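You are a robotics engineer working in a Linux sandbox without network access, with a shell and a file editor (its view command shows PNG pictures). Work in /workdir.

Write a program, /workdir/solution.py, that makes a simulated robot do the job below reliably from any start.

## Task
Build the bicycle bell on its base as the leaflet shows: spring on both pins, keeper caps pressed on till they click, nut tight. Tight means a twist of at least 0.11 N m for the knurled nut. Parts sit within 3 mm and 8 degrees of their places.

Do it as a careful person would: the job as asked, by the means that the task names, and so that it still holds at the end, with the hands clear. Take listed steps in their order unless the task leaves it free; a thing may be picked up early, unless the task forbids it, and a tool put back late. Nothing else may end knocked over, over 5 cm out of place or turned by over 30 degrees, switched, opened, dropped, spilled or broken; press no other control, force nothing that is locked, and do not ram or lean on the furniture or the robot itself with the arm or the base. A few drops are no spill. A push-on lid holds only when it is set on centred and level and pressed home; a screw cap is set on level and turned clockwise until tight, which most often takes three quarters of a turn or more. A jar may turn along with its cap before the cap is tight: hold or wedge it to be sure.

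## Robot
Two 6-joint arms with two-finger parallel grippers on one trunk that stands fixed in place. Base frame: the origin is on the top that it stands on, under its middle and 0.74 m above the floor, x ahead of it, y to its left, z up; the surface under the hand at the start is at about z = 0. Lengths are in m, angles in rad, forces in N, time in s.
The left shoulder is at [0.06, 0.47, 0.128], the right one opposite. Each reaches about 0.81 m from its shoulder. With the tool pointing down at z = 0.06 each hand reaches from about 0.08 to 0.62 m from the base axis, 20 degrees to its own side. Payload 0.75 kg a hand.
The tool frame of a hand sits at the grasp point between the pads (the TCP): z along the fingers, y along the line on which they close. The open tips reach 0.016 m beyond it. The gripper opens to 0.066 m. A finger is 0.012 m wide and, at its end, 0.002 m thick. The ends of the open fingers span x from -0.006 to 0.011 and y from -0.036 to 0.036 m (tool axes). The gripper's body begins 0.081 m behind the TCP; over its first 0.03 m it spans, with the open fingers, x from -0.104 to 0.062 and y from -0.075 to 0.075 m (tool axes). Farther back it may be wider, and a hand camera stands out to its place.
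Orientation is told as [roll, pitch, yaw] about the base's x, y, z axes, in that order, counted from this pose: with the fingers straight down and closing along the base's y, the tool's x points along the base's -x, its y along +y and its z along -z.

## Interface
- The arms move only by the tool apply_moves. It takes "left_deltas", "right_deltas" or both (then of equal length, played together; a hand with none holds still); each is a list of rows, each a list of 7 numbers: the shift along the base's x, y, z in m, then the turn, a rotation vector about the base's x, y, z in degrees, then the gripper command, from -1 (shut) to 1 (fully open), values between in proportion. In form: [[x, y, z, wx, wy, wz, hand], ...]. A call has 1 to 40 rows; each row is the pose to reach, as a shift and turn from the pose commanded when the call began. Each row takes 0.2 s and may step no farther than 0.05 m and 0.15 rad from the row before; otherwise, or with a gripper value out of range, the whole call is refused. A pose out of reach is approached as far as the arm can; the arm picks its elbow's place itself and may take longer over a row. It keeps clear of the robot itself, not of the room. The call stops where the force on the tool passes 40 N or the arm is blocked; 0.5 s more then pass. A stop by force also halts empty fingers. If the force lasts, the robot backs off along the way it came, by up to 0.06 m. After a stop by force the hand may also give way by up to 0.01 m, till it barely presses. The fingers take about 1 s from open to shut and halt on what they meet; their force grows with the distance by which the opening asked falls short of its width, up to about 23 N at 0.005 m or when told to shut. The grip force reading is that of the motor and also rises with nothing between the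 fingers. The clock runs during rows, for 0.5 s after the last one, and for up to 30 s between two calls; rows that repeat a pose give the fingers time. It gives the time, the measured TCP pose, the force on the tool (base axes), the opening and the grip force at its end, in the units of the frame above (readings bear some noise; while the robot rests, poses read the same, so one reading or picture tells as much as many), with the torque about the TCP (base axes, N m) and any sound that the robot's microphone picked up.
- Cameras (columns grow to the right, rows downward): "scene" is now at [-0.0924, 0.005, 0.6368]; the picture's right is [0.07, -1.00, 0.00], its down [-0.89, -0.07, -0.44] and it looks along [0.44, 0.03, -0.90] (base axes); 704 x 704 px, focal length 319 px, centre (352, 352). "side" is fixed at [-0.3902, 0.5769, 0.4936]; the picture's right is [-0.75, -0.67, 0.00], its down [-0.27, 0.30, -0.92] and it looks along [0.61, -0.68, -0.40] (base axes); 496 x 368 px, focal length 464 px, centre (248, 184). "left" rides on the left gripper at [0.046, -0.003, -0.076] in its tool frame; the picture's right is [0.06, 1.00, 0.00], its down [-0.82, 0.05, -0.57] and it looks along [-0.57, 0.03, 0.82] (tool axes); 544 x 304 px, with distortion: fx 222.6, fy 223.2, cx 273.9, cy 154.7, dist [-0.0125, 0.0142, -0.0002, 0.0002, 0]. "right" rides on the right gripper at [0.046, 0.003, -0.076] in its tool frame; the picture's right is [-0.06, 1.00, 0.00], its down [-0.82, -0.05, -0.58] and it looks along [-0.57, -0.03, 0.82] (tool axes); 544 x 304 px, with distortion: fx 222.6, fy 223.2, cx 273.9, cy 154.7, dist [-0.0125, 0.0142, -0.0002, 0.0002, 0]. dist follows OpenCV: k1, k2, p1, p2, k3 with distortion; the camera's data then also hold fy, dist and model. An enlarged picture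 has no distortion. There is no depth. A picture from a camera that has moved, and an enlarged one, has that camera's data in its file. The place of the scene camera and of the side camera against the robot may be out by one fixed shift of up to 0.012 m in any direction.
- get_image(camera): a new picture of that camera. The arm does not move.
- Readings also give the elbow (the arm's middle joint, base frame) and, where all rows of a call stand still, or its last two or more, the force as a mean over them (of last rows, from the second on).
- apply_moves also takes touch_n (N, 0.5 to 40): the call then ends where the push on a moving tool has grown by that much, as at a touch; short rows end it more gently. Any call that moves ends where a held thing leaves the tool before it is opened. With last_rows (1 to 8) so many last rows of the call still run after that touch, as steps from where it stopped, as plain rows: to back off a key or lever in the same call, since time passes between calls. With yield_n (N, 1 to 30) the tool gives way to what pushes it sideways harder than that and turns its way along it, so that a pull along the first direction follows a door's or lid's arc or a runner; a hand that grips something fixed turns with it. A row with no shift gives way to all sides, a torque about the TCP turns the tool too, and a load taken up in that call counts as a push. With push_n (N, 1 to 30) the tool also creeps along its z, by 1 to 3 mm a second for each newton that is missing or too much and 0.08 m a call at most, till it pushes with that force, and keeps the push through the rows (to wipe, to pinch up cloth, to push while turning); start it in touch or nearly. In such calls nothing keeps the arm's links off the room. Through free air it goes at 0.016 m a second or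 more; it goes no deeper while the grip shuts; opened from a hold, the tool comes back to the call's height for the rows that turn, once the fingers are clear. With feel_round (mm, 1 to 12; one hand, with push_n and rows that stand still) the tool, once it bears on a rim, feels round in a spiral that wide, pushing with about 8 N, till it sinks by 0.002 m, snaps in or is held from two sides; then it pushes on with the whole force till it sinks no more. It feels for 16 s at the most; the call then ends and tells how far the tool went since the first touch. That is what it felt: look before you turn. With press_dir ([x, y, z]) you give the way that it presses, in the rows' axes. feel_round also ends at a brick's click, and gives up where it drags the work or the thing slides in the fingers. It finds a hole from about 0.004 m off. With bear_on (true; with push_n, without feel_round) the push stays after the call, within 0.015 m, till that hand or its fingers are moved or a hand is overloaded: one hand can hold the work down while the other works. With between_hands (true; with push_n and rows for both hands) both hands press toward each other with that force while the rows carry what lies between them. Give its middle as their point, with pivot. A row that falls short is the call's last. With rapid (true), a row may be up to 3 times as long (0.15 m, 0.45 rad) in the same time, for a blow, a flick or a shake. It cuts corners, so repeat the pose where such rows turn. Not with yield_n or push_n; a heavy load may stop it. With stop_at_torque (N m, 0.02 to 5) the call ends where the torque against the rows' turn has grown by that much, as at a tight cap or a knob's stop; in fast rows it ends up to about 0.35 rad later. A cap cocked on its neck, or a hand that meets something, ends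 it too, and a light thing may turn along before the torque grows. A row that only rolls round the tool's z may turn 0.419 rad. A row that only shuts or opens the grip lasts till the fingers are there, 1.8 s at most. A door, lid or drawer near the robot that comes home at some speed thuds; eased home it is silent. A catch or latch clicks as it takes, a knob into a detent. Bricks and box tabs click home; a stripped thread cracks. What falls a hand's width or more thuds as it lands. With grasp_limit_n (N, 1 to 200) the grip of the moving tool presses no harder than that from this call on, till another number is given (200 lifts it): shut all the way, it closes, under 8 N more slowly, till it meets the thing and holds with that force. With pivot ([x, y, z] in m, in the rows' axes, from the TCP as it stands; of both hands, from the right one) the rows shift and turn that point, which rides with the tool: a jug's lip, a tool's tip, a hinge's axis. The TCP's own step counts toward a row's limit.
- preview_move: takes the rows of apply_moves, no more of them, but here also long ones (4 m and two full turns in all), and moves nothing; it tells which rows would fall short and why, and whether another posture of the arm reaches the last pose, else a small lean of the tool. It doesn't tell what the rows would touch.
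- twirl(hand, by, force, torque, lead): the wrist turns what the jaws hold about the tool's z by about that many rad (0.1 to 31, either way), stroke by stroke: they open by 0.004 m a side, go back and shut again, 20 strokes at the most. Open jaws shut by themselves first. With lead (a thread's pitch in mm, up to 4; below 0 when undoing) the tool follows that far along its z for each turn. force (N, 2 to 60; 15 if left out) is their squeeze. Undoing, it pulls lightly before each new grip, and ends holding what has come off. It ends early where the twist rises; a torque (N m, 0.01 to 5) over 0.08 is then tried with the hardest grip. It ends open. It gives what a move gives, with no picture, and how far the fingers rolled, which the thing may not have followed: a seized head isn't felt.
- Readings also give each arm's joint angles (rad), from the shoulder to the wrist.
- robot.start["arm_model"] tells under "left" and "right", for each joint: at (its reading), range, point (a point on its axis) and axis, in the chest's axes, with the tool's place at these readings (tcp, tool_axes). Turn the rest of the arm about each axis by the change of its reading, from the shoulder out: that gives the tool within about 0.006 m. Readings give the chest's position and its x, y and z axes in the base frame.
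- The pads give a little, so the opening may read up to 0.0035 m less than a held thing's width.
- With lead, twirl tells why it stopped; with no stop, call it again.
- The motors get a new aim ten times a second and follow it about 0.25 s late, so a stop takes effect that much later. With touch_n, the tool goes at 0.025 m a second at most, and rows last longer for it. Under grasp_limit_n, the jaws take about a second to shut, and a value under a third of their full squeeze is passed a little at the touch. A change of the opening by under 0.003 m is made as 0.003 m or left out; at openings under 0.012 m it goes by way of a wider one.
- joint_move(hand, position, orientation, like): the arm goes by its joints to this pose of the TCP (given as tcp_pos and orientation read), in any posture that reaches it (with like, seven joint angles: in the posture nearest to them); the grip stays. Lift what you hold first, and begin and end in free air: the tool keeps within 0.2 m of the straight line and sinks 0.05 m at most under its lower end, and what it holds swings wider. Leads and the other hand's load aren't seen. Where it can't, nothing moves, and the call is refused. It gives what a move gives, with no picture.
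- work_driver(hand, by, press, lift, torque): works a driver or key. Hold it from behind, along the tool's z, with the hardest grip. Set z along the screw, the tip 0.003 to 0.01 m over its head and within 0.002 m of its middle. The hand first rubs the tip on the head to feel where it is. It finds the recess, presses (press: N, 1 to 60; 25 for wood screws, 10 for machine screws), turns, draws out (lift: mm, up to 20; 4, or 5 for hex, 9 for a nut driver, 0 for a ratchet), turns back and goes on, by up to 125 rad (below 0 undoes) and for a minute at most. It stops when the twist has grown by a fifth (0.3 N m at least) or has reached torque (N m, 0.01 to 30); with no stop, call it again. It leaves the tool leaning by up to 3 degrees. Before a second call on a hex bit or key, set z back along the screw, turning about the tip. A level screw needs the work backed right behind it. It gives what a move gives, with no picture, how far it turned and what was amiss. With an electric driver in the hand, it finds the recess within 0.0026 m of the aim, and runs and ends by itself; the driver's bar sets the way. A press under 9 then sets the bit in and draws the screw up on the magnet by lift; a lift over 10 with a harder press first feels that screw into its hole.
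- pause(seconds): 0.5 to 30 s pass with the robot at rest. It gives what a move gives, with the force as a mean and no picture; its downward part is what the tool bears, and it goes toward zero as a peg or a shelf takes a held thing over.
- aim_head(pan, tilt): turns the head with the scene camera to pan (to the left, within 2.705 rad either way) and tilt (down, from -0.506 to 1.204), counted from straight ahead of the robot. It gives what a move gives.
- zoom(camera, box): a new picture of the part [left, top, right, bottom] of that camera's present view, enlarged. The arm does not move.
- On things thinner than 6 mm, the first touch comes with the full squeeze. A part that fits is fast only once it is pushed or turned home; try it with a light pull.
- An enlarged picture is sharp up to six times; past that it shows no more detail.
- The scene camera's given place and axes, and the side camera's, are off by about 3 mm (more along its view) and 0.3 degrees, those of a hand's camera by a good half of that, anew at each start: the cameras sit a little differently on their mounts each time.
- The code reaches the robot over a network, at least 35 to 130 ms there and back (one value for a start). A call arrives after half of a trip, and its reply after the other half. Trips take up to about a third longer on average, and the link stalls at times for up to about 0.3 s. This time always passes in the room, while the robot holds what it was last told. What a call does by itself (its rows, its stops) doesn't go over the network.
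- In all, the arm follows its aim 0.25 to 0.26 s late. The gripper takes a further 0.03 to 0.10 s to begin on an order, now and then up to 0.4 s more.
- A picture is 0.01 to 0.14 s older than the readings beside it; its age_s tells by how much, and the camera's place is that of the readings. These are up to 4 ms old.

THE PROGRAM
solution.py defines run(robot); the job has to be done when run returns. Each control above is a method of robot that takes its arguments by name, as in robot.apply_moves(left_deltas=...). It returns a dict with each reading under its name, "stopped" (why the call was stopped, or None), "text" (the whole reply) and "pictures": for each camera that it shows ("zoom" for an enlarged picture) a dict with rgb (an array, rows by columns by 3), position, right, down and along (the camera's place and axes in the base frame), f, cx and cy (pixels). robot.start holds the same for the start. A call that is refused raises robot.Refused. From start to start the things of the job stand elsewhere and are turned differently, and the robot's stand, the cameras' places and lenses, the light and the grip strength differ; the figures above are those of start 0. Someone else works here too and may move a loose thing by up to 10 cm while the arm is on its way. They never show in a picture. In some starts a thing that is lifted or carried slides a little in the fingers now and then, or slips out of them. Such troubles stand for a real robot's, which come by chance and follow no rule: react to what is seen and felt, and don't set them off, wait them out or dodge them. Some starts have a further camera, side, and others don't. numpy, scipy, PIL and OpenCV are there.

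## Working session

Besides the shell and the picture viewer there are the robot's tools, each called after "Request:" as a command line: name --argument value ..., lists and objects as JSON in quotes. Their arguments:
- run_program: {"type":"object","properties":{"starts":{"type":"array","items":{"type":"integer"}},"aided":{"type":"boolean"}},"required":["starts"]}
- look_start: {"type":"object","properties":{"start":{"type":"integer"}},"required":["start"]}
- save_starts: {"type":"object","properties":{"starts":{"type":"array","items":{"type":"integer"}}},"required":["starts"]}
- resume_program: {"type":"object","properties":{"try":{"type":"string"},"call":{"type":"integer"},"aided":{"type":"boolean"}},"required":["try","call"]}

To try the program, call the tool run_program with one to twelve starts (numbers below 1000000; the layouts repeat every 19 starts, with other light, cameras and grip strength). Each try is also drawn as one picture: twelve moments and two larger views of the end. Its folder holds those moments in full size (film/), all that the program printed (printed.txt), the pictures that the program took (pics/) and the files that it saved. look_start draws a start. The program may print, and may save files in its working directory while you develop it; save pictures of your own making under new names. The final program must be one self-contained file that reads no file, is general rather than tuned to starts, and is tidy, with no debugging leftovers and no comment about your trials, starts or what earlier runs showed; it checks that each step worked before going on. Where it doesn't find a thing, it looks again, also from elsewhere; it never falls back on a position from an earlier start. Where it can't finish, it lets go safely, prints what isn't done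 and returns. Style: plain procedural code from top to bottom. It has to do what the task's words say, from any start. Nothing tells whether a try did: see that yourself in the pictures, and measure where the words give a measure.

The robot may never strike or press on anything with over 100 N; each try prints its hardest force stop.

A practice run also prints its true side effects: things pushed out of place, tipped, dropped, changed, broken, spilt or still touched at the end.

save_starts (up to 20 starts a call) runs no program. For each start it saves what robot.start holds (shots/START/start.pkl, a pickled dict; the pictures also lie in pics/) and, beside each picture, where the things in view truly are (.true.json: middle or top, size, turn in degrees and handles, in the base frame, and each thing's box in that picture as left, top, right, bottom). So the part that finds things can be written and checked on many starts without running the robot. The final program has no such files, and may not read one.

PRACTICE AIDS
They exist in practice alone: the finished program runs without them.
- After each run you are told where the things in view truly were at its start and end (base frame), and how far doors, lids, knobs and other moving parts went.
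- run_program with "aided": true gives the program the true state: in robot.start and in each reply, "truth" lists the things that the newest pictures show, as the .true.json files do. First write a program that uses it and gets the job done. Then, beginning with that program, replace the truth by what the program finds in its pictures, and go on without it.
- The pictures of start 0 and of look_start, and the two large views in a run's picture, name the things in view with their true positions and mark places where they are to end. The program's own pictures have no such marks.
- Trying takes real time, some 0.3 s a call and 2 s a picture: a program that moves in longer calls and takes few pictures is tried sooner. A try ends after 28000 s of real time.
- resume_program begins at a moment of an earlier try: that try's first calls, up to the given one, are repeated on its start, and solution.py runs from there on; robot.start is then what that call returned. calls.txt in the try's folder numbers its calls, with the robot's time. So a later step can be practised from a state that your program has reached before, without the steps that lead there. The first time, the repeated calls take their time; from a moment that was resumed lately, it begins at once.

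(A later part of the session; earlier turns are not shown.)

```bash
cd /workdir; cat src/30_fit.py src/40_arm.py
```

```text
# ---------------------------------------------------------------- fitting shapes to pictures

def prepared(picture):
    """Adds the camera's pose and the colour gradients to a picture."""
    axes = np.array([picture["right"], picture["down"], picture["along"]]).T
    view = dict(picture, frame=pose(picture["position"], Rotation.from_matrix(axes).as_matrix()))
    smooth = cv2.GaussianBlur(picture["rgb"].astype(np.float32), (0, 0), 0.9)
    gain = 1.0 / (cv2.blur(smooth.mean(2), (9, 9)) + 60.0)[..., None]
    view["smooth"] = smooth
    view["gx"] = cv2.Sobel(smooth, cv2.CV_32F, 1, 0, scale=0.125) * gain
    view["gy"] = cv2.Sobel(smooth, cv2.CV_32F, 0, 1, scale=0.125) * gain
    view["grain"] = max(0.003, float(np.median(np.sqrt((view["gx"][::3, ::3] ** 2).sum(2)))))
    return view


def project(view, points):
    local = carry(inverse(view["frame"]), points)
    return local[..., :2] / local[..., 2:].clip(1e-3) * view["f"] + [view["cx"], view["cy"]] - 0.5


def sight(view, pixels):
    """Directions of the lines of sight through pixels."""
    flat = (np.asarray(pixels, float) + 0.5 - [view["cx"], view["cy"]]) / view["f"]
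    return unit(np.concatenate([flat, np.ones_like(flat[..., :1])], -1) @ view["frame"][:3, :3].T)


def at_height(view, pixels, height):
    rays, eye = sight(view, pixels), view["frame"][:3, 3]
    return eye + rays * (height - eye[2]) / rays[..., 2:]


def seen_edges(shape, frame, view, covers=(), border=2):
    """The shape's edge points that show in a view: their numbers, places, pixels and normals.

    A shape may consist of pieces, each of which may hide those after it."""
    if "pieces" in shape:
        placed = [(piece, frame @ place, MM) for piece, place in shape["pieces"]]
        found = [seen_edges(piece, place, view, [*covers, *placed[:index]], border)
                 for index, (piece, place, _) in enumerate(placed)]
        return tuple(np.concatenate(items) for items in zip(*found))
    eye = view["frame"][:3, 3]
    points, tangents = outlines(shape, carry(inverse(frame), eye))
    points, tangents = carry(frame, points), tangents @ frame[:3, :3].T
    pixels = project(view, points)
    ways = project(view, points + 0.1 * MM * tangents) - pixels
    height, width = view["rgb"].shape[:2]
    lengths = np.linalg.norm(ways, axis=1) * np.linalg.norm(points - eye, axis=1) / (0.1 * MM * view["f"])
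    keep = np.flatnonzero((pixels > border).all(1) & (pixels < [width - 1 - border, height - 1 - border]).all(1)
                          & (lengths > 0.3))
    keep = keep[~hidden(shape, frame, eye, points[keep])]
    for cover, place, slack in covers:
        keep = keep[~hidden(cover, place, eye, points[keep], slack)]
    return keep, points[keep], pixels[keep], unit(ways[keep]) @ [[0, 1], [-1, 0]]


def edge_peaks(view, pixels, normals, reach):
    """Offsets and strengths (0 to 1) of the picture's edges along each normal."""
    steps = np.arange(-reach - 1, reach + 2, dtype=np.float32)
    ways = normals @ [[0, -1], [1, 0]]
    spots = (pixels[:, None] + steps[None, :, None] * normals[:, None]).astype(np.float32)
    gx = gy = 0
    for slide in (-1.5, 0.0, 1.5):
        grid = spots + (slide * ways[:, None]).astype(np.float32)
        gx = gx + cv2.remap(view["gx"], grid, None, cv2.INTER_LINEAR) / 3
        gy = gy + cv2.remap(view["gy"], grid, None, cv2.INTER_LINEAR) / 3
    across = np.linalg.norm(gx * normals[:, None, :1] + gy * normals[:, None, 1:], axis=2)
    along = np.linalg.norm(gx * ways[:, None, :1] + gy * ways[:, None, 1:], axis=2)
    before, here, after = across[:, :-2], across[:, 1:-1], across[:, 2:]
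    offsets = steps[1:-1] + 0.5 * (before - after) / np.minimum(before - 2 * here + after, -1e-9)
    excess = (here - 2.0 * along[:, 1:-1] - view["grain"]).clip(0)
    peaks = (here > before) & (here >= after)
    return np.where(peaks, offsets, 0), peaks * excess / (excess + 0.012)


def edge_slopes(view, origin, points, normals):
    """How each edge moves along its normal, in pixels, when the shape is nudged."""
    local = carry(inverse(view["frame"]), points)
    slopes = np.c_[normals, -(normals * local[:, :2]).sum(1) / local[:, 2]] * view["f"] / local[:, 2:]
    slopes = slopes @ view["frame"][:3, :3].T
    return np.c_[slopes, np.cross(points - origin, slopes)]


def spread(across, up, tilt, yaw):
    """Covariance of a pose from spreads in mm and degrees."""
    return np.diag(np.r_[np.array([across, across, up]) * MM, np.radians([tilt, tilt, yaw])] ** 2)


def refine(shape, frame, views, prior, covariance, covers=(), widths=(4.0, 2.0, 1.0, 0.7)):
    """Pulls the shape's edges onto the pictures' edges. Gives the frame, the match and its covariance."""
    stiffness = np.linalg.inv(covariance)
    match, hessian = 0.0, stiffness
    for width in widths:
        found = []
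        for view in views:
            _, points, pixels, normals = seen_edges(shape, frame, view, covers)
            if len(points):
                found.append((edge_slopes(view, frame[:3, 3], points, normals),
                              *edge_peaks(view, pixels, normals, int(2.5 * width + 1.5))))
        if sum(len(item[0]) for item in found) < 12:
            return frame, 0.0, covariance
        slopes, offsets, strengths = (np.concatenate(items) for items in zip(*found))
        step, off_prior = np.zeros(6), gap(prior, frame)
        for _ in range(5):
            misses = offsets - (slopes @ step)[:, None]
            pulls = strengths * np.exp(-0.5 * (misses / width) ** 2)
            totals = pulls.sum(1)
            aims = (pulls * offsets).sum(1) / (totals + 1e-9)
            weights = totals / (totals + 0.3) * min(0.5, 100 / len(slopes)) / width ** 2
            hessian = slopes.T @ (weights[:, None] * slopes) + stiffness
            step = np.linalg.solve(hessian, slopes.T @ (weights * aims) - stiffness @ off_prior)
        match = float(pulls.max(1).mean())
        frame = nudged(frame, step)
    return frame, match, np.linalg.inv(hessian)


def edge_maps(view):
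    """For each of twelve directions, how strong an edge lies near each pixel."""
    if "maps" not in view:
        gx, gy = view["gx"], view["gy"]
        xx, xy, yy = (gx * gx).sum(2), (gx * gy).sum(2), (gy * gy).sum(2)
        view["maps"] = []
        for angle in np.arange(12) * np.pi / 12:
            c, s = math.cos(angle), math.sin(angle)
            across = (c * c * xx + 2 * c * s * xy + s * s * yy).clip(0)
            excess = (np.sqrt(across) - 1.5 * np.sqrt((xx + yy - across).clip(0)) - 1.5 * view["grain"]).clip(0)
            near = cv2.GaussianBlur(cv2.dilate(excess / (excess + 0.015), np.ones((3, 3), np.uint8)), (0, 0), 1.0)
            view["maps"].append(near - 0.6 * cv2.blur(near, (21, 21)))
    return view["maps"]


def slide(shape, frame, view, reach, covers=(), count=1):
    """Slides the shape's edges over the picture, up to reach pixels. Gives the best scores and pixel shifts."""
    _, _, pixels, normals = seen_edges(shape, frame, view, covers, border=-reach // 2)
    if len(pixels) < 12:
        return []
    chosen = np.linspace(0, len(pixels) - 1, min(len(pixels), 300)).astype(int)
    bins = np.round(np.arctan2(normals[chosen, 1], normals[chosen, 0]) * 12 / np.pi).astype(int) % 12
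    maps, (height, width) = edge_maps(view), view["rgb"].shape[:2]
    scores = np.zeros((2 * reach + 1, 2 * reach + 1), np.float32)
    for (u, v), index in zip(np.round(pixels[chosen]).astype(int) - reach, bins):
        left, top = max(u, 0), max(v, 0)
        right, bottom = min(u + 2 * reach + 1, width), min(v + 2 * reach + 1, height)
        if right > left and bottom > top:
            scores[top - v:bottom - v, left - u:right - u] += maps[index][top:bottom, left:right]
    best = []
    for _ in range(count):
        _, score, _, spot = cv2.minMaxLoc(scores)
        best.append((score / len(chosen), np.array(spot) - reach))
        cv2.circle(scores, spot, 6, -1e3, -1)
    return best


def moved_in_view(frame, view, shift, covariance):
    """The likeliest shift of the frame that moves its image by so many pixels."""
    origin = frame[:3, 3]
    start, eye = project(view, origin), view["frame"][:3, 3]
    ray = sight(view, start + shift)
    stiffness = np.linalg.inv(covariance[:3, :3])
    return shifted(frame, eye + ray * (ray @ stiffness @ (origin - eye)) / (ray @ stiffness @ ray) - origin)


def fits_near(shape, guesses, views, covariance, reach, covers=(), tries=6):
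    """The likeliest fits near the guessed frames, searched within reach (m) in the first view.

    The first guess is also tried where it stands."""
    view, starts = views[0], []
    for guess in guesses:
        pixels = int(np.clip(reach * view["f"] / norm(guess[:3, 3] - view["frame"][:3, 3]), 3, 200))
        for score, shift in slide(shape, guess, view, pixels, covers, 2):
            starts.append((score, moved_in_view(guess, view, shift, covariance)))
    starts.sort(key=lambda item: -item[0])
    starts = [start for score, start in starts[:tries] if score >= 0.6 * starts[0][0]] + guesses[:1]
    return [refine(shape, start, views, start, covariance, covers) for start in starts]


def locate(*arguments):
    """The best of those fits: its frame, its match and its covariance."""
    return max(fits_near(*arguments), key=lambda item: item[1])


# ---------------------------------------------------------------- moving the arms
# Friction and gravity keep the tool some millimetres off its command. The offset is steady while
# the tool goes down, so exact places are reached from above, and each hand learns its offset on the way.

JOINTS = [0, 1, 3, 4, 5, 6]
DOWN = np.diag([-1.0, 1.0, -1.0])
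UP = np.array([0.0, 0.0, 1.0])
FULL_OPENING = 0.066
JOINT_PLAY = np.array([0.0, 0.015, 0.009, 0.0, 0.004, 0.0])
JOINT_STIFFNESS = np.array([43.0, 265.0, 227.0, 10.4, 37.0, 10.4])  # N m per rad


def new_hand(robot, name):
    model = robot.start["arm_model"][name]
    at, points = np.array(model["at"])[JOINTS], np.array(model["point"])[JOINTS]
    upper = points[2] - points[1]
    side = 1 if name == "left" else -1
    hand = dict(
        robot=robot, name=name, side=side, grip=1.0, held=None, parked=False,
        shoulder=points[1] + robot.start["chest position"], sense=np.sign(model["axis"][0][2]),
        links=(norm(upper), norm(points[4] - points[2]), norm(model["tcp"] - points[4])),
        bend=math.atan2(np.cross(model["axis"][1], UP) @ upper, upper[2]) - at[1],
        limits=np.array(model["range"])[JOINTS],
        lead=np.zeros(6), play=np.zeros(3), waist_play=0.0025, clicked=False, match=0.0,
        lean=np.eye(3), offset=np.zeros(3), at_bell=(np.eye(3), np.zeros(3)), tips=np.array([0, 0, 0.016]))
    take_readings(hand, robot.start)
    hand["command"] = hand["read"].copy()
    return hand


def arm_pose(hand, angles):
    """The tool's pose, the elbow and the wrist at these joint angles."""
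    upper, fore, tool = hand["links"]
    waist = turn([0, 0, hand["sense"] * angles[0]])
    elbow = hand["shoulder"] + upper * (waist @ turn([0, angles[1] + hand["bend"], 0]))[:, 2]
    axes = waist @ turn([0, angles[1] + angles[2], 0])
    wrist = elbow + fore * axes[:, 2]
    axes = axes @ turn([0, 0, hand["sense"] * angles[3]]) @ turn([0, angles[4], 0]) @ turn([0, 0, hand["sense"] * angles[5]])
    return pose(wrist + tool * axes[:, 2], axes), elbow, wrist


def arm_angles(hand, frame):
    """Joint angles for a tool pose; out of reach, the arm is stretched toward it."""
    upper, fore, tool = hand["links"]
    x, y, z = frame[:3, 3] - tool * frame[:3, 2] - hand["shoulder"]
    fold = math.acos(min(1.0, (x * x + y * y + z * z - upper ** 2 - fore ** 2) / (2 * upper * fore)))
    lift = math.atan2(math.hypot(x, y), z) - math.atan2(fore * math.sin(fold), upper + fore * math.cos(fold))
    waist = math.atan2(y, x)
    rest = (turn([0, 0, waist]) @ turn([0, lift + fold, 0])).T @ frame[:3, :3]
    return np.array([hand["sense"] * waist, lift - hand["bend"], fold + hand["bend"],
                     hand["sense"] * math.atan2(rest[1, 2], rest[0, 2]), math.acos(np.clip(rest[2, 2], -1, 1)),
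                     hand["sense"] * math.atan2(rest[2, 1], -rest[2, 0])])


def strain(hand, angles):
    """How awkward a posture is: 0 when easy, infinite where the arm cannot work."""
    spare = np.minimum(angles - hand["limits"][:, 0], hand["limits"][:, 1] - angles).min()
    if spare < 0.05 or angles[2] < 0.6 or angles[4] < 0.3 or abs(angles[3]) > 2.7:
        return math.inf
    return (4 * max(0, 1.05 - angles[2]) + 4 * max(0, 0.25 - spare) + 2 * max(0, 0.8 - angles[4])
            + 0.3 * abs(angles[3]) + 5 * (angles[4] < 0.4 or abs(angles[3]) > 1.5))


def take_readings(hand, reply):
    name = hand["name"]
    hand["read"] = pose(reply[name + "_tcp_pos"],
                        Rotation.from_euler("xyz", reply[name + "_orientation"]).as_matrix() @ DOWN)
    hand["opening"] = reply[name + "_gripper_width"]
    hand["reply"] = reply
    hand["clicked"] |= any("heard" in line and ("snap" in line or "click" in line) for line in reply["text"].splitlines())
    trace_reply(reply)


def facing(hand, frame):
    """The turn of the waist toward a frame."""
    return turn(UP * math.atan2(*(frame[:3, 3] - hand["shoulder"])[1::-1]))


def true_tool(hand):
    """The tool's pose, corrected by what the hand's camera has shown."""
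    waist = facing(hand, hand["read"])
    return pose(hand["read"][:3, 3] + hand["offset"], waist @ hand["lean"] @ waist.T @ hand["read"][:3, :3])


def correct(hand, seen, true):
    """Mends the hand's pose so that what its camera has shown at one frame lies at the true one."""
    tool, waist = true @ inverse(seen) @ true_tool(hand), facing(hand, hand["read"])
    hand["offset"] = tool[:3, 3] - hand["read"][:3, 3]
    hand["lean"] = waist.T @ tool[:3, :3] @ hand["read"][:3, :3].T @ waist


def trust_bell(hand):
    """Takes up again the corrections that the hand's camera last found at the bell."""
    hand["lean"], hand["offset"] = hand["at_bell"]


def grip_frame(hand):
    """The tool's axes, with the origin midway between the fingertips."""
    return true_tool(hand) @ pose(hand["tips"])


def as_read(hand, frame):
    """The tool pose that the readings show when the fingertips are at this frame."""
    tool = shifted(frame @ pose(-hand["tips"]), -hand["offset"])
    waist = facing(hand, tool)
    return pose(tool[:3, 3], waist @ hand["lean"].T @ waist.T @ tool[:3, :3])


def play(hand, steps, **options):
    """Plays rows that are given as steps from the commanded pose. Tells whether they were in reach."""
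    rows = np.c_[steps[:, :3], np.degrees(steps[:, 3:]), np.full(len(steps), hand["grip"])]
    reply = hand["robot"].apply_moves(**{hand["name"] + "_deltas": rows.tolist()}, **options)
    hand["command"], hand["parked"] = nudged(hand["command"], steps[-1]), False
    take_readings(hand, reply)
    if reply["stopped"]:
        hand["lead"] = np.zeros(6)
    elif "out of reach" not in reply["text"]:
        return True
    hand["command"], hand["play"] = nudged(hand["read"], hand["lead"]), np.zeros(3)
    require(not reply["stopped"] or "torque grew" in reply["stopped"], reply["stopped"])
    return False


def send(hand, commands, **options):
    """Plays commanded tool poses, with as many rows between them as the step limits need."""
    poses, last = [], hand["command"]
    for command in commands:
        step = gap(last, command)
        count = max(1, math.ceil(norm(step[:3]) / 0.045), math.ceil(norm(step[3:]) / 0.14))
        poses += [nudged(last, step * (index + 1) / count) for index in range(count)]
        last = command
    while poses:
        steps = np.array([gap(hand["command"], item) for item in poses[:40]])
        count = len(steps) if np.linalg.norm(steps[:, 3:], axis=1).max() < 2.8 else 19
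        if not play(hand, steps[:count], **options):
            return False
        poses = poses[count:]
    return True


def roll(hand, angle, **options):
    """Rolls the wrist alone, clockwise as seen from the arm. Tells whether it went all the way."""
    angles = np.linspace(0, angle, math.ceil(abs(angle) / 0.39) + 1)[1:, None] if angle else np.zeros((1, 1))
    return play(hand, angles * np.r_[0, 0, 0, hand["command"][:3, 2]], **options)


def anchor(hand):
    """In free air, makes the command exactly what it is thought to be."""
    angles = Rotation.from_matrix(hand["command"][:3, :3] @ DOWN).as_euler("xyz")
    take_readings(hand, hand["robot"].joint_move(hand=hand["name"], position=hand["command"][:3, 3].tolist(),
                                                 orientation=angles.tolist(), like=hand["reply"][hand["name"] + "_joint angles"]))


def set_opening(hand, opening, **options):
    hand["grip"] = float(np.clip(2 * opening / FULL_OPENING - 1, -1, 1))
    send(hand, [hand["command"]], **options)


def sink(hand, frame, point=np.zeros(3), back=UP, last=2.0 * MM, guided=False, waits=0):
    """Brings the fingertips to a frame from the direction back, in shrinking steps, steering by the readings.

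    Near the end it waits up to so many steps to get in line; where a pin guides the hand, it does not steer.
    Gives how far short a point of the grip frame ends."""
    goal = carry(frame, point)
    radius = (goal - hand["shoulder"]) * [1, 1, 0]
    across = unit(np.cross(UP, radius))
    # A stretched arm sinks by more than it is told for as long as its shoulder sticks.
    swing = arm_angles(hand, shifted(hand["read"], MM * UP))[1] - arm_angles(hand, hand["read"])[1]
    excess = float(np.clip(1 + norm(radius) * swing / MM, 1, 3))
    level, step, behind, aside = None, 0.0, 0.0, 0.0
    for _ in range(30):
        here = grip_frame(hand)
        miss, askew = goal - carry(here, point), gap(here, frame)[3:]
        height = -miss @ back
        miss = miss + height * back
        stuck = level is not None and step > 0 and level - height < 0.25 * step
        behind = 0.0 if level is None else max(0.0, behind + 0.8 * step - (level - height))
        if height < 0.4 * last:
            break
        if behind > (7 * MM if guided else 0.018) and stuck:
            send(hand, [shifted(hand["command"], behind * back)])
            return height
        step = (height if height < 1.4 * last else max(last, min(0.35 * height, 6 * MM if guided else 1))) / excess
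        if waits and height < 4.5 * MM and norm(miss) > 0.7 * MM:
            step, waits, stuck = 0.0, waits - 1, False
        if 0.5 * MM < abs(aside) < 2 * MM and not guided:
            left_over = miss @ across / aside
            hand["waist_play"] *= 0.85 if left_over < -0.6 else 1.08 if left_over > 0.8 and hand["waist_play"] < 0.003 else 1
        aside = miss @ across
        gain = 0.0 if guided else 1.0 if level is None and height > 0.016 else 0.7 if height > 8 * MM else 0.5
        askew = askew * gain * (height > 8 * MM and norm(askew) > 0.006)
        play = across * hand["waist_play"] * norm(radius) * np.clip(aside / (0.8 * MM), -1, 1) * (not guided)
        # While the elbow sticks, steering along the arm would only pile up.
        steer = gain * (0.3 * miss + 0.7 * aside * across if stuck else miss)
        shift = steer - step * back + play - hand["play"] - np.cross(askew, here[:3, :3] @ (hand["tips"] + point))
        hand["play"], level = play, height
        if not send(hand, [nudged(hand["command"], np.r_[shift, askew])] * (2 if norm(shift) > 4 * MM else 1)):
            break
        hand["lead"] = np.clip(gap(hand["read"], shifted(hand["command"], -play)), -0.06, 0.06)
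        trace('   sink %.1f' % (step * 1e3), np.array([unit(radius), across, UP]) @ (goal - carry(grip_frame(hand), point)) * 1e3, np.degrees(gap(grip_frame(hand), frame)[3:]))
    return (carry(grip_frame(hand), point) - goal) @ back


def rise(hand, distance, way=UP, share=1.0):
    """Draws the hand straight back. The joints' play is taken up first, or the tool would swing aside."""
    start, angles = grip_frame(hand), arm_angles(hand, hand["read"])
    senses = np.clip((arm_angles(hand, shifted(hand["read"], MM * way)) - angles) / (0.3 * MM), -1, 1)
    play = gap(hand["read"], arm_pose(hand, angles + 2 * JOINT_PLAY * senses)[0])
    step = share * play + np.r_[2 * MM * way, 0, 0, 0]
    for _ in range(14):
        send(hand, [nudged(hand["command"], step)] * 2)
        moved = grip_frame(hand)[:3, 3] - start[:3, 3]
        done = moved @ way
        trace('   rise', moved * 1e3, np.degrees(gap(start, grip_frame(hand))[3:]), hand['reply'][hand['name'] + '_ft_force'])
        if done > distance - 2 * MM:
            break
        step = np.r_[min(distance - done, max(3 * MM, 0.8 * done)) * way - 0.7 * (moved - done * way), 0, 0, 0]
    hand["lead"], hand["play"] = np.clip(gap(hand["read"], hand["command"]), -0.06, 0.06), np.zeros(3)
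    return done > 0.6 * distance


def vertical_force(hand):
    return hand["reply"][hand["name"] + "_ft_force"][2]


def press(hand, force):
    """Presses down ever harder, till there is a click or the force is reached, and eases off again.

    Each joint is told to turn by as much as it yields under the load, so that the push stays upright."""
    start, place, angles = hand["command"], grip_frame(hand)[:3, 3], arm_angles(hand, hand["read"])
    heights = [carry(arm_pose(hand, angles + step)[0], hand["tips"])[2] for step in 1e-3 * np.eye(7, 6)]
    yields = (heights[6] - np.array(heights[:6])) / 1e-3 / JOINT_STIFFNESS
    aside = np.zeros(3)
    for load in np.arange(3, 50, 2.5):
        aside += 0.5 * (place - grip_frame(hand)[:3, 3]) * [1, 1, 0]
        command = shifted(arm_pose(hand, arm_angles(hand, start) + load * yields)[0], aside)
        if hand["clicked"] or vertical_force(hand) > force or norm(aside) > 0.02 or not send(hand, [command] * 2):
            break
        trace('   press', load, gap(start, hand['command'])[:3] * 1e3, (grip_frame(hand)[:3, 3] - place) * 1e3, hand['reply'][hand['name'] + '_ft_force'])
    send(hand, [nudged(hand["command"], gap(hand["command"], start) * share) for share in (0.3, 0.6, 1, 1)])
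```

```bash
cd /workdir; cat src/50_clear.py src/60_see.py
```

```text
# ---------------------------------------------------------------- keeping clear

# Boxes in the grip frame around the rail, the hand's camera, the motor with its bracket, and the wrist.
BODY = np.array([[[-26, -77, -114], [23, 77, -86]], [[-43, -14, -114], [61, 14, -86]],
                 [[-116, -27, -154], [30, 27, -106]], [[-42, -38, -230], [36, 38, -114]]]) * MM
BODY_CORNERS = np.array([corner for low, high in BODY for corner in itertools.product(*zip(low, high))])
ARM_RADIUS = 0.05


def robot_shape(hands):
    """The mast and the arms' feet."""
    shape = new_shape(20)
    add_lathe(shape, 0, 0, [(52, 0), (52, 42), (40, 42), (40, 100)])
    add_solid(shape, np.r_[round_points(0, 0, 25, 90, 12), round_points(-130, 0, 25, 460, 12)])
    for hand in hands:
        add_lathe(shape, *hand["shoulder"][:2] / MM, [(112, 0), (112, 20), (75, 20), (75, 160)])
    return finish(shape)


def obstacles(placed):
    """Joins shapes, given with their frames, to one set of surface points and one of solids."""
    points, planes = [], []
    for shape, frame in placed:
        for solid in shape["solids"]:
            points.append(carry(frame, solid["skin"]))
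            normals = solid["planes"][:, :3] @ frame[:3, :3].T
            planes.append(np.c_[normals, solid["planes"][:, 3] - normals @ frame[:3, 3]])
    starts = np.cumsum([0] + [len(item) for item in planes[:-1]])
    return dict(points=np.concatenate(points), planes=np.concatenate(planes), starts=starts)


def room_for(blocks, points):
    """For each point, its distance from the nearest solid or from the table, rather too small than too large."""
    beyond = points @ blocks["planes"][:, :3].T + blocks["planes"][:, 3]
    return np.minimum(np.maximum.reduceat(beyond, blocks["starts"], axis=1).min(1), points[:, 2])


def clearance(blocks, frame, opening):
    """The room around the fingers, and the room around the rest of the hand, at a grip frame."""
    local = carry(inverse(frame), blocks["points"])
    local = np.r_[local[np.linalg.norm(local + 0.1 * UP, axis=1) < 0.2], [[0, 0, 1]]]
    x, y, back = local[:, 0], np.abs(local[:, 1]) - opening / 2, -local[:, 2]
    near, far, outer = (np.interp(back, [-0.01, 0.04, 0.056], np.array(sizes) * MM)
                        for sizes in ([2.8, 13.3, 24], [1.2, 19.7, 31], [-2.4, 18.6, 27]))
    finger = np.maximum.reduce([-back, back - 0.09, 0.1 * back - y, 0.92 * (y - outer), 0.98 * (x - near), 0.94 * (-x - far)])
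    body = np.linalg.norm(np.maximum(BODY[:, :1] - local, local - BODY[:, 1:]).clip(0), axis=2)
    tips = np.r_[finger_corners(opening, -1, 0), finger_corners(opening, 1, 0)] * MM
    room = room_for(blocks, carry(frame, np.r_[tips, BODY_CORNERS]))
    return min(finger.min(), room[:8].min()), min(body.min(), room[8:].min())


def arm_clearance(blocks, hand, angles):
    _, elbow, wrist = arm_pose(hand, angles)
    return room_for(blocks, np.linspace(wrist, elbow, 6)).min() - ARM_RADIUS


def within_limits(hand, angles):
    return np.clip(angles, hand["limits"][:, 0] + 0.07, hand["limits"][:, 1] - 0.07)


def raised(hand, angles, height):
    """The posture with the tool lifted to a height, drawn in as far as the reach asks."""
    frame = arm_pose(hand, angles)[0]
    frame[2, 3] = max(frame[2, 3], height)
    while arm_angles(hand, frame)[2] < 0.6:
        frame[:2, 3] -= 0.01 * unit(frame[:2, 3] - hand["shoulder"][:2])
    return within_limits(hand, arm_angles(hand, frame))


def along_route(stops, step, eased=False):
    """Postures along straight lines between the stops, at most step (rad) apart."""
    marks = np.r_[0, np.cumsum(np.abs(np.diff(stops, axis=0)).max(1) + 1e-6)]
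    shares = np.linspace(0, 1, int((1.5 if eased else 1) * marks[-1] / step) + 3)
    if eased:
        shares = shares * shares * (3 - 2 * shares)
    return np.array([np.interp(shares * marks[-1], marks, column) for column in np.transpose(stops)]).T


def travel_room(blocks, hand, angles):
    frame = arm_pose(hand, angles)[0] @ pose(hand["tips"])
    room = min(*clearance(blocks, frame, hand["opening"]), arm_clearance(blocks, hand, angles))
    if hand["held"]:
        load = np.concatenate([solid["corners"][::3] for solid in hand["held"]["shape"]["solids"]])
        room = min(room, room_for(blocks, carry(frame @ hand["hold"], load)).min())
    return room


def travel(blocks, hand, frame):
    """Takes the fingertips to a frame in free air, by the lowest route that keeps clear."""
    start, goal = arm_angles(hand, hand["read"]), within_limits(hand, arm_angles(hand, as_read(hand, frame)))
    ends = np.array([travel_room(blocks, hand, start), travel_room(blocks, hand, goal)])
    levels = [arm_pose(hand, angles)[0][2, 3] for angles in (start, goal)]
    best = -math.inf, None
    for first, second in ((0, 0.02), (0.04, 0.04), (0.04, 0.1), (0.1, 0.04), (0.1, 0.1), (0.17, 0.1), (0.1, 0.17), (0.2, 0.2)):
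        stops = [start, raised(hand, start, levels[0] + first), raised(hand, goal, levels[1] + second), goal]
        postures = along_route(stops, 0.05)
        apart = np.abs(postures[:, None] - [start, goal]).max(2)
        wanted = np.minimum((ends + 0.05 * apart).min(1) - 3 * MM, 0.04)
        score = min(travel_room(blocks, hand, angles) - room for angles, room in zip(postures, wanted))
        best = max(best, (score, stops), key=lambda item: item[0])
        if score >= 0:
            break
    trace('  travel', hand['name'], first, second, best[0] * 1e3, ends * 1e3)
    commands, reach = [], norm(hand["read"][:2, 3] - hand["shoulder"][:2])
    postures = along_route(best[1], 0.12, eased=True)
    for share, angles in zip(np.linspace(0, 1, len(postures)), postures):
        tool = arm_pose(hand, angles)[0]
        sag = 0.085 * (norm(tool[:2, 3] - hand["shoulder"][:2]) - reach)
        lead = hand["lead"] * (1 - share * np.array([1, 1, 0, 1, 1, 1])) + [0, 0, sag, 0, 0, 0]
        commands.append(nudged(tool, lead))
    hand["lead"], hand["play"] = lead, np.zeros(3)
    return send(hand, commands[1:] + commands[-1:])


def park(blocks, hand):
    if not hand["parked"]:
        travel(blocks, hand, pose([*hand["shoulder"][:2] + [0.2, 0], 0.23], DOWN))
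        hand["parked"] = True

# ---------------------------------------------------------------- finding things

WORK_AREA = np.array([[-0.06, -0.52], [0.56, 0.52]])


def lens_of(picture, tool=np.eye(4)):
    """A camera's lens, and its place on the tool or in the room."""
    return dict(mount=inverse(tool) @ prepared(picture)["frame"], f=picture["f"], cx=picture["cx"], cy=picture["cy"],
                size=np.array(picture["rgb"].shape[1::-1]), table=None)


def zoom_on(world, camera, points=None, spare=0.0):
    """An enlarged picture of the points and so much (m) around them, or the whole picture."""
    lens, hand = world["lenses"][camera], world["hands"].get(camera)
    mend = true_tool(hand) @ inverse(hand["read"]) if hand else pose(world["shift"])
    frame, size = mend @ (hand["read"] if hand else np.eye(4)) @ lens["mount"], lens["size"]
    low, high = np.zeros(2), size
    if points is not None:
        pixels = project(dict(lens, frame=frame), points).reshape(-1, 2)
        extra = spare * lens["f"] / norm(np.reshape(points, (-1, 3)).mean(0) - frame[:3, 3])
        low, high = (pixels.min(0) - extra).clip(0, size), (pixels.max(0) + extra).clip(0, size)
        sides = np.maximum(high - low, size / 6)
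        low = ((low + high - sides) / 2).clip(0, size - sides)
        high = low + sides
    view = prepared(world["robot"].zoom(camera=camera, box=np.r_[low, high].round().astype(int).tolist())["pictures"]["zoom"])
    view.update(frame=mend @ view["frame"], camera=camera)
    return view


def ground(view, height=0.0):
    """Where each pixel's line of sight meets a level plane, and whether that is in the work area."""
    pixels = np.stack(np.meshgrid(*map(np.arange, view["rgb"].shape[1::-1])), -1)
    points = at_height(view, pixels, height)
    inside = ((points[..., :2] > WORK_AREA[0]) & (points[..., :2] < WORK_AREA[1])).all(-1)
    return points, inside & ((points - view["frame"][:3, 3]) @ view["frame"][:3, 2] > 0)


def silhouette(view, placed, grow=0.0):
    """Mask of the pixels that the shapes cover, grown by so much (m)."""
    mask = np.zeros(view["rgb"].shape[:2], np.uint8)
    for shape, frame in placed:
        for solid in shape["solids"]:
            points = carry(frame, solid["skin"] if solid["radius"] > 0.1 else solid["corners"])
            depths = carry(inverse(view["frame"]), points)[:, 2]
            if (depths > 0.02).sum() > 2:
                hull = cv2.convexHull(project(view, points[depths > 0.02]).clip(-9000, 9000).round().astype(np.int32))
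                cv2.fillConvexPoly(mask, hull, 1)
                cv2.polylines(mask, [hull], True, 1, int(2 * grow * view["f"] / depths[depths > 0.02].mean()) + 1)
    return mask > 0


def tones(view):
    """Logarithms of red over green, of blue over green, and of the brightness."""
    logs = np.log(view["smooth"] + 4.0)
    return np.dstack([logs[..., 0] - logs[..., 1], logs[..., 2] - logs[..., 1], np.log(view["smooth"].mean(2) + 4.0)])


def learn_table(world, view):
    """Notes the table's colour in this camera; all other colours are told against it."""
    shades = tones(view)
    bare = ground(view)[1] & ~silhouette(view, standing(world)) & (shades[..., 0] > 0.1) & (shades[..., 2] > 3.8)
    lens = world["lenses"][view["camera"]]
    if bare.mean() > 0.05 or lens["table"] is None:
        lens["table"] = np.median(shades[bare], axis=0) if bare.any() else world["lenses"]["scene"]["table"]


def colour_mask(world, view, colour):
    red, blue, light = np.moveaxis(tones(view) - world["lenses"][view["camera"]]["table"], -1, 0)
    if colour == "red":
        return red > 0.4
    if colour == "blue":
        return (red < -0.45) & (blue > 0.5)
    if colour == "gold":
        return (blue < -0.42) & (red < 0.3)
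    grey = (blue - red > 0.24) & (blue - red < 0.95) & (blue > 0.06)
    return grey & (light > -0.1) if colour == "white" else grey


def blobs(mask, smoothing=0):
    """The pixels of each patch of the mask, largest first."""
    mask = mask.astype(np.uint8)
    if smoothing:
        mask = cv2.morphologyEx(mask, cv2.MORPH_OPEN, np.ones((smoothing, smoothing), np.uint8))
    _, labels, stats, _ = cv2.connectedComponentsWithStats(mask)
    order = [index for index in np.argsort(-stats[:, 4]) if index and stats[index, 4] > 5]
    return [np.argwhere(labels == index)[:, ::-1] for index in order[:30]]


def area_of(view, pixels):
    return len(pixels) * (norm(at_height(view, pixels.mean(0), 0.01) - view["frame"][:3, 3]) / view["f"]) ** 2


def standing(world, but=None):
    """All that is known to stand on the table, as shapes with their frames."""
    held = [hand["held"] for hand in world["hands"].values()] + [but]
    return world["fixed"] + [(part["shape"], part["frame"]) for part in world["parts"]
                             if part["frame"] is not None and not any(part is other for other in held)]


def find_leaflet(world, view):
    points, inside = ground(view)
    for pixels in blobs(colour_mask(world, view, "white") & inside & (points[..., 0] > 0.15), 3)[:3]:
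        hull = cv2.convexHull(at_height(view, pixels, 0)[:, :2].astype(np.float32))
        hull = cv2.approxPolyDP(hull, 0.008, True)[:, 0]
        feet = [(a, b) for a, b in zip(hull, np.roll(hull, 1, 0)) if 0.3 < norm(a - b) < 0.5]
        if feet:
            first, second = min(feet, key=lambda ends: norm(ends[0] + ends[1]))
            inward = np.cross(UP, [*(first - second), 0])
            inward *= np.sign(inward[:2] @ (first + second))
            return pose([*(first + second) / 2, 0], turn(UP * math.atan2(inward[1], inward[0])))
    return None


def find_stand(world, view):
    """The bell's frame, sought around each blue patch that may be the stand's block."""
    shape, best = stand_shape(), (None, 0.0)
    for pixels in blobs(colour_mask(world, view, "blue") & ground(view)[1] & ~silhouette(view, world["fixed"]), 3)[:3]:
        block = at_height(view, pixels.mean(0), 0.055)
        close = zoom_on(world, view["camera"], block, 0.115)
        guesses = [pose([*block[:2], DISH_HEIGHT]) @ spun(z=yaw) @ pose([-0.062, 0, 0]) for yaw in range(0, 360, 6)]
        best = max(best, locate(shape, guesses, [close], spread(20, 8, 0.3, 4), 0.025)[:2], key=lambda item: item[1])
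    trace('stand', best[1])
    return best[0] if best[1] > 0.35 else None


def find_board(world, view, shape):
    """A board's frame, sought by the pattern of the things on it and checked by its edges."""
    mask = colour_mask(world, view, "grey") | colour_mask(world, view, "red")
    patches = blobs(mask & ground(view)[1] & ~silhouette(view, world["fixed"], 2 * MM))
    spots = [at_height(view, pixels.mean(0), 0.025)[:2] for pixels in patches if 4e-5 < area_of(view, pixels) < 2e-3]
    guesses = []
    for first, second in itertools.permutations(spots, 2):
        for a, b in itertools.combinations(shape["marks"], 2):
            if abs(norm(first - second) - norm(a - b)) < 0.01:
                axes = turn(UP * (math.atan2(*(first - second)[::-1]) - math.atan2(*(a - b)[::-1])))
                frame = pose([*(first + second - axes[:2, :2] @ (a + b)) / 2, 0], axes)
                misses = np.linalg.norm((shape["marks"] @ axes[:2, :2].T + frame[:2, 3])[:, None] - spots, axis=2).min(1)
                guesses.append((np.exp(-(misses / 0.012) ** 2).sum(), frame))
    best, tried = (None, 0.0), []
    for score, guess in sorted(guesses, key=lambda item: -item[0]):
        if score > 2.2 and len(tried) < 4 and all(norm(gap(guess, other)[:3]) > 0.02 for other in tried):
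            tried.append(guess)
            close = zoom_on(world, view["camera"], guess[:3, 3], 0.15)
            guesses = [guess @ spun(z=yaw) for yaw in (-4, -2, 0, 2, 4)]
            fit = locate(shape, guesses, [close], spread(10, 1, 0.2, 2), 0.015)
            trace('board', score, fit[1])
            best = max(best, (fit[0], fit[1] * score / 4), key=lambda item: item[1])
    return best[0] if best[1] > 0.2 else None


def support_under(world, view, pixel):
    """The height of the level surface that a line of sight meets first: a board, the stand's plate or the table."""
    blocks = obstacles(world["fixed"])
    for height in (BOARD_TOP, 6 * MM):
        if room_for(blocks, at_height(view, [pixel], height + 6 * MM) - 8 * MM * UP)[0] < 0:
            return height
    return 0.0


def lying_poses(part):
    """The turns in which a part may have come to rest, in one list for each side that it may lie on."""
    if part["kind"] == "dome":
        return [[np.eye(4)] + [spun(z=yaw) @ spun(x=18) for yaw in range(0, 360, 45)]]
    if part["period"] < 90:
        return [[np.eye(4)], [spun(y=180)], [spun(z=yaw) @ spun(y=90) for yaw in range(0, 360, 20)]]
    rolls = (0, 45, -45, 90, -90) if part["kind"] == "rotor" else (0, 180) if part["period"] == 360 else (0, 30, -30, 60, -60)
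    return [[spun(z=yaw) @ spun(x=roll) for yaw in range(0, part["period"], 12)] for roll in rolls]


def finger_cover(hand):
    return fingers_shape(hand["opening"]), grip_frame(hand), 1.0 * MM


def covers_for(world, view):
    """What may hide a loose part in this view: the stand, and the fingers before a hand's camera."""
    hand = world["hands"].get(view["camera"])
    return [(world["stand"], world["bell"], MM)] + ([finger_cover(hand)] if hand else [])


def likeness(world, view, part, fit, covers):
    """How well a fit is borne out: by its edges, by its colour, and by other colours around it."""
    frame, match, _ = fit
    placed = [(part["shape"], frame)]
    seen = ~silhouette(view, [cover[:2] for cover in covers[1:]], MM)
    inside = silhouette(view, placed) & seen
    if inside.sum() < 20 or match == 0:
        return 0.0
    bore = part["shape"].get("bore")
    if bore and len(seen_edges(bore, frame, view, covers)[0]) > 20:
        match *= min(1.2, 0.4 + refine(bore, frame, [view], frame, spread(0.3, 0.3, 0.1, 0.1), covers, (1.5, 1.0))[1])
    colour = colour_mask(world, view, part["colour"])
    around = silhouette(view, placed, 3 * MM) & ~silhouette(view, placed, MM) & seen
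    return match * min(1, 0.5 + colour[inside].mean()) * (1 - 0.3 * colour[around].sum() / max(1, around.sum()))


def settled(part, frame):
    """Of the frames in which a part looks the same: right side up and, if it is round, with its y level."""
    if part["kind"] in ("ring", "spring") and frame[2, 2] < 0:
        frame = frame @ pose(2 * part["middle"]) @ spun(x=180)
    if part["kind"] in ("cap", "nut") and lean_of(frame) < 25:
        frame = pose(carry(frame, part["middle"]) - part["middle"])
    return frame if part["period"] else frame @ spun(z=math.degrees(math.atan2(frame[2, 1], frame[2, 0])))


def identify(world, part, camera, spot, reach):
    """Fits the part, in any way it may lie, to what shows near a spot. Gives its frame and the likeness."""
    view = zoom_on(world, camera, spot, part["radius"] + reach + 8 * MM)
    pixel, covers, fits = project(view, spot), covers_for(world, view), []
    floor, depth = support_under(world, view, pixel), 12 if camera in world["hands"] else 4
    for turns in lying_poses(part):
        rises = [-carry(turned, part["corners"] - part["middle"])[:, 2].min() for turned in turns]
        guesses = [pose(at_height(view, pixel, floor + rise)) @ turned @ pose(-part["middle"]) for turned, rise in zip(turns, rises)]
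        fits += fits_near(part["shape"], guesses, [view], spread(15, depth, 10, 12), reach, covers, 2)
    blocks = obstacles(world["fixed"])
    # A fit that lies inside something fixed has found a peg or a screw.
    free = room_for(blocks, at_height(view, [project(view, carry(fit[0], part["middle"])) for fit in fits], floor + 5 * MM)) > MM
    frame, like = max(((fit[0], likeness(world, view, part, fit, covers) * (1 if fine else 0.5)) for fit, fine in zip(fits, free)),
                      key=lambda item: item[1])
    trace_view('identify', view, [(part["shape"], frame)], covers)
    trace('  identify', part['name'], camera, carry(frame, part['middle']) * 1e3, lean_of(frame), like)
    # What lies on a surface has its lowest point there, whatever the picture's depth says.
    frame = settled(part, frame)
    ray = unit(carry(frame, part["middle"]) - view["frame"][:3, 3])
    return shifted(frame, ray * (floor - carry(frame, part["corners"])[:, 2].min()) / ray[2]), like


def seek_in(world, part, view):
    """The best fit of a part among the patches of its colour that nothing known accounts for."""
    mask = colour_mask(world, view, part["colour"]) & ground(view, 0.01)[1]
    light = tones(view)[..., 2]
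    for shape, frame in standing(world, part) + [cover[:2] for cover in covers_for(world, view)[1:]]:
        for solid in shape["solids"]:
            region = silhouette(view, [(dict(solids=[solid]), frame)], (3 if part["colour"] == "grey" else 1) * MM + 0.05 * solid["radius"])
            if not solid.get("flat"):
                mask &= ~region
            elif part["colour"] == "grey" and shape is world["stand"] and region.any():
                mask &= ~region | (light > np.median(light[region]) + 0.35)
    best = None, 0.0
    patches = blobs(cv2.morphologyEx(mask.astype(np.uint8), cv2.MORPH_CLOSE, np.ones((3, 3), np.uint8)), 2)
    spots = [at_height(view, pixels.mean(0), support_under(world, view, pixels.mean(0)) + 0.01)
             for pixels in patches if 0.15 < area_of(view, pixels) / part["radius"] ** 2 < 5]
    blocks = obstacles(world["fixed"])
    for spot in [spot for spot in spots if room_for(blocks, spot[None])[0] > 3 * MM
                 and all(norm((spot - decoy)[:2]) > 0.015 for decoy in part["decoys"])][:5]:
        fit = identify(world, part, view["camera"], spot, 0.004 + 0.5 * part["radius"])
        best = max(best, fit, key=lambda item: item[1])
    return best


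def whole_table(world):
    return zoom_on(world, "scene", [[x, y, 0] for x in WORK_AREA[:, 0] for y in WORK_AREA[:, 1]])


def table_views(world):
    """The work area in three overlapping pictures of the scene camera."""
    return [zoom_on(world, "scene", [[x, y + side, 0] for x in WORK_AREA[:, 0] for side in (-0.19, 0.19)])
            for y in (0, 0.32, -0.32)]
```

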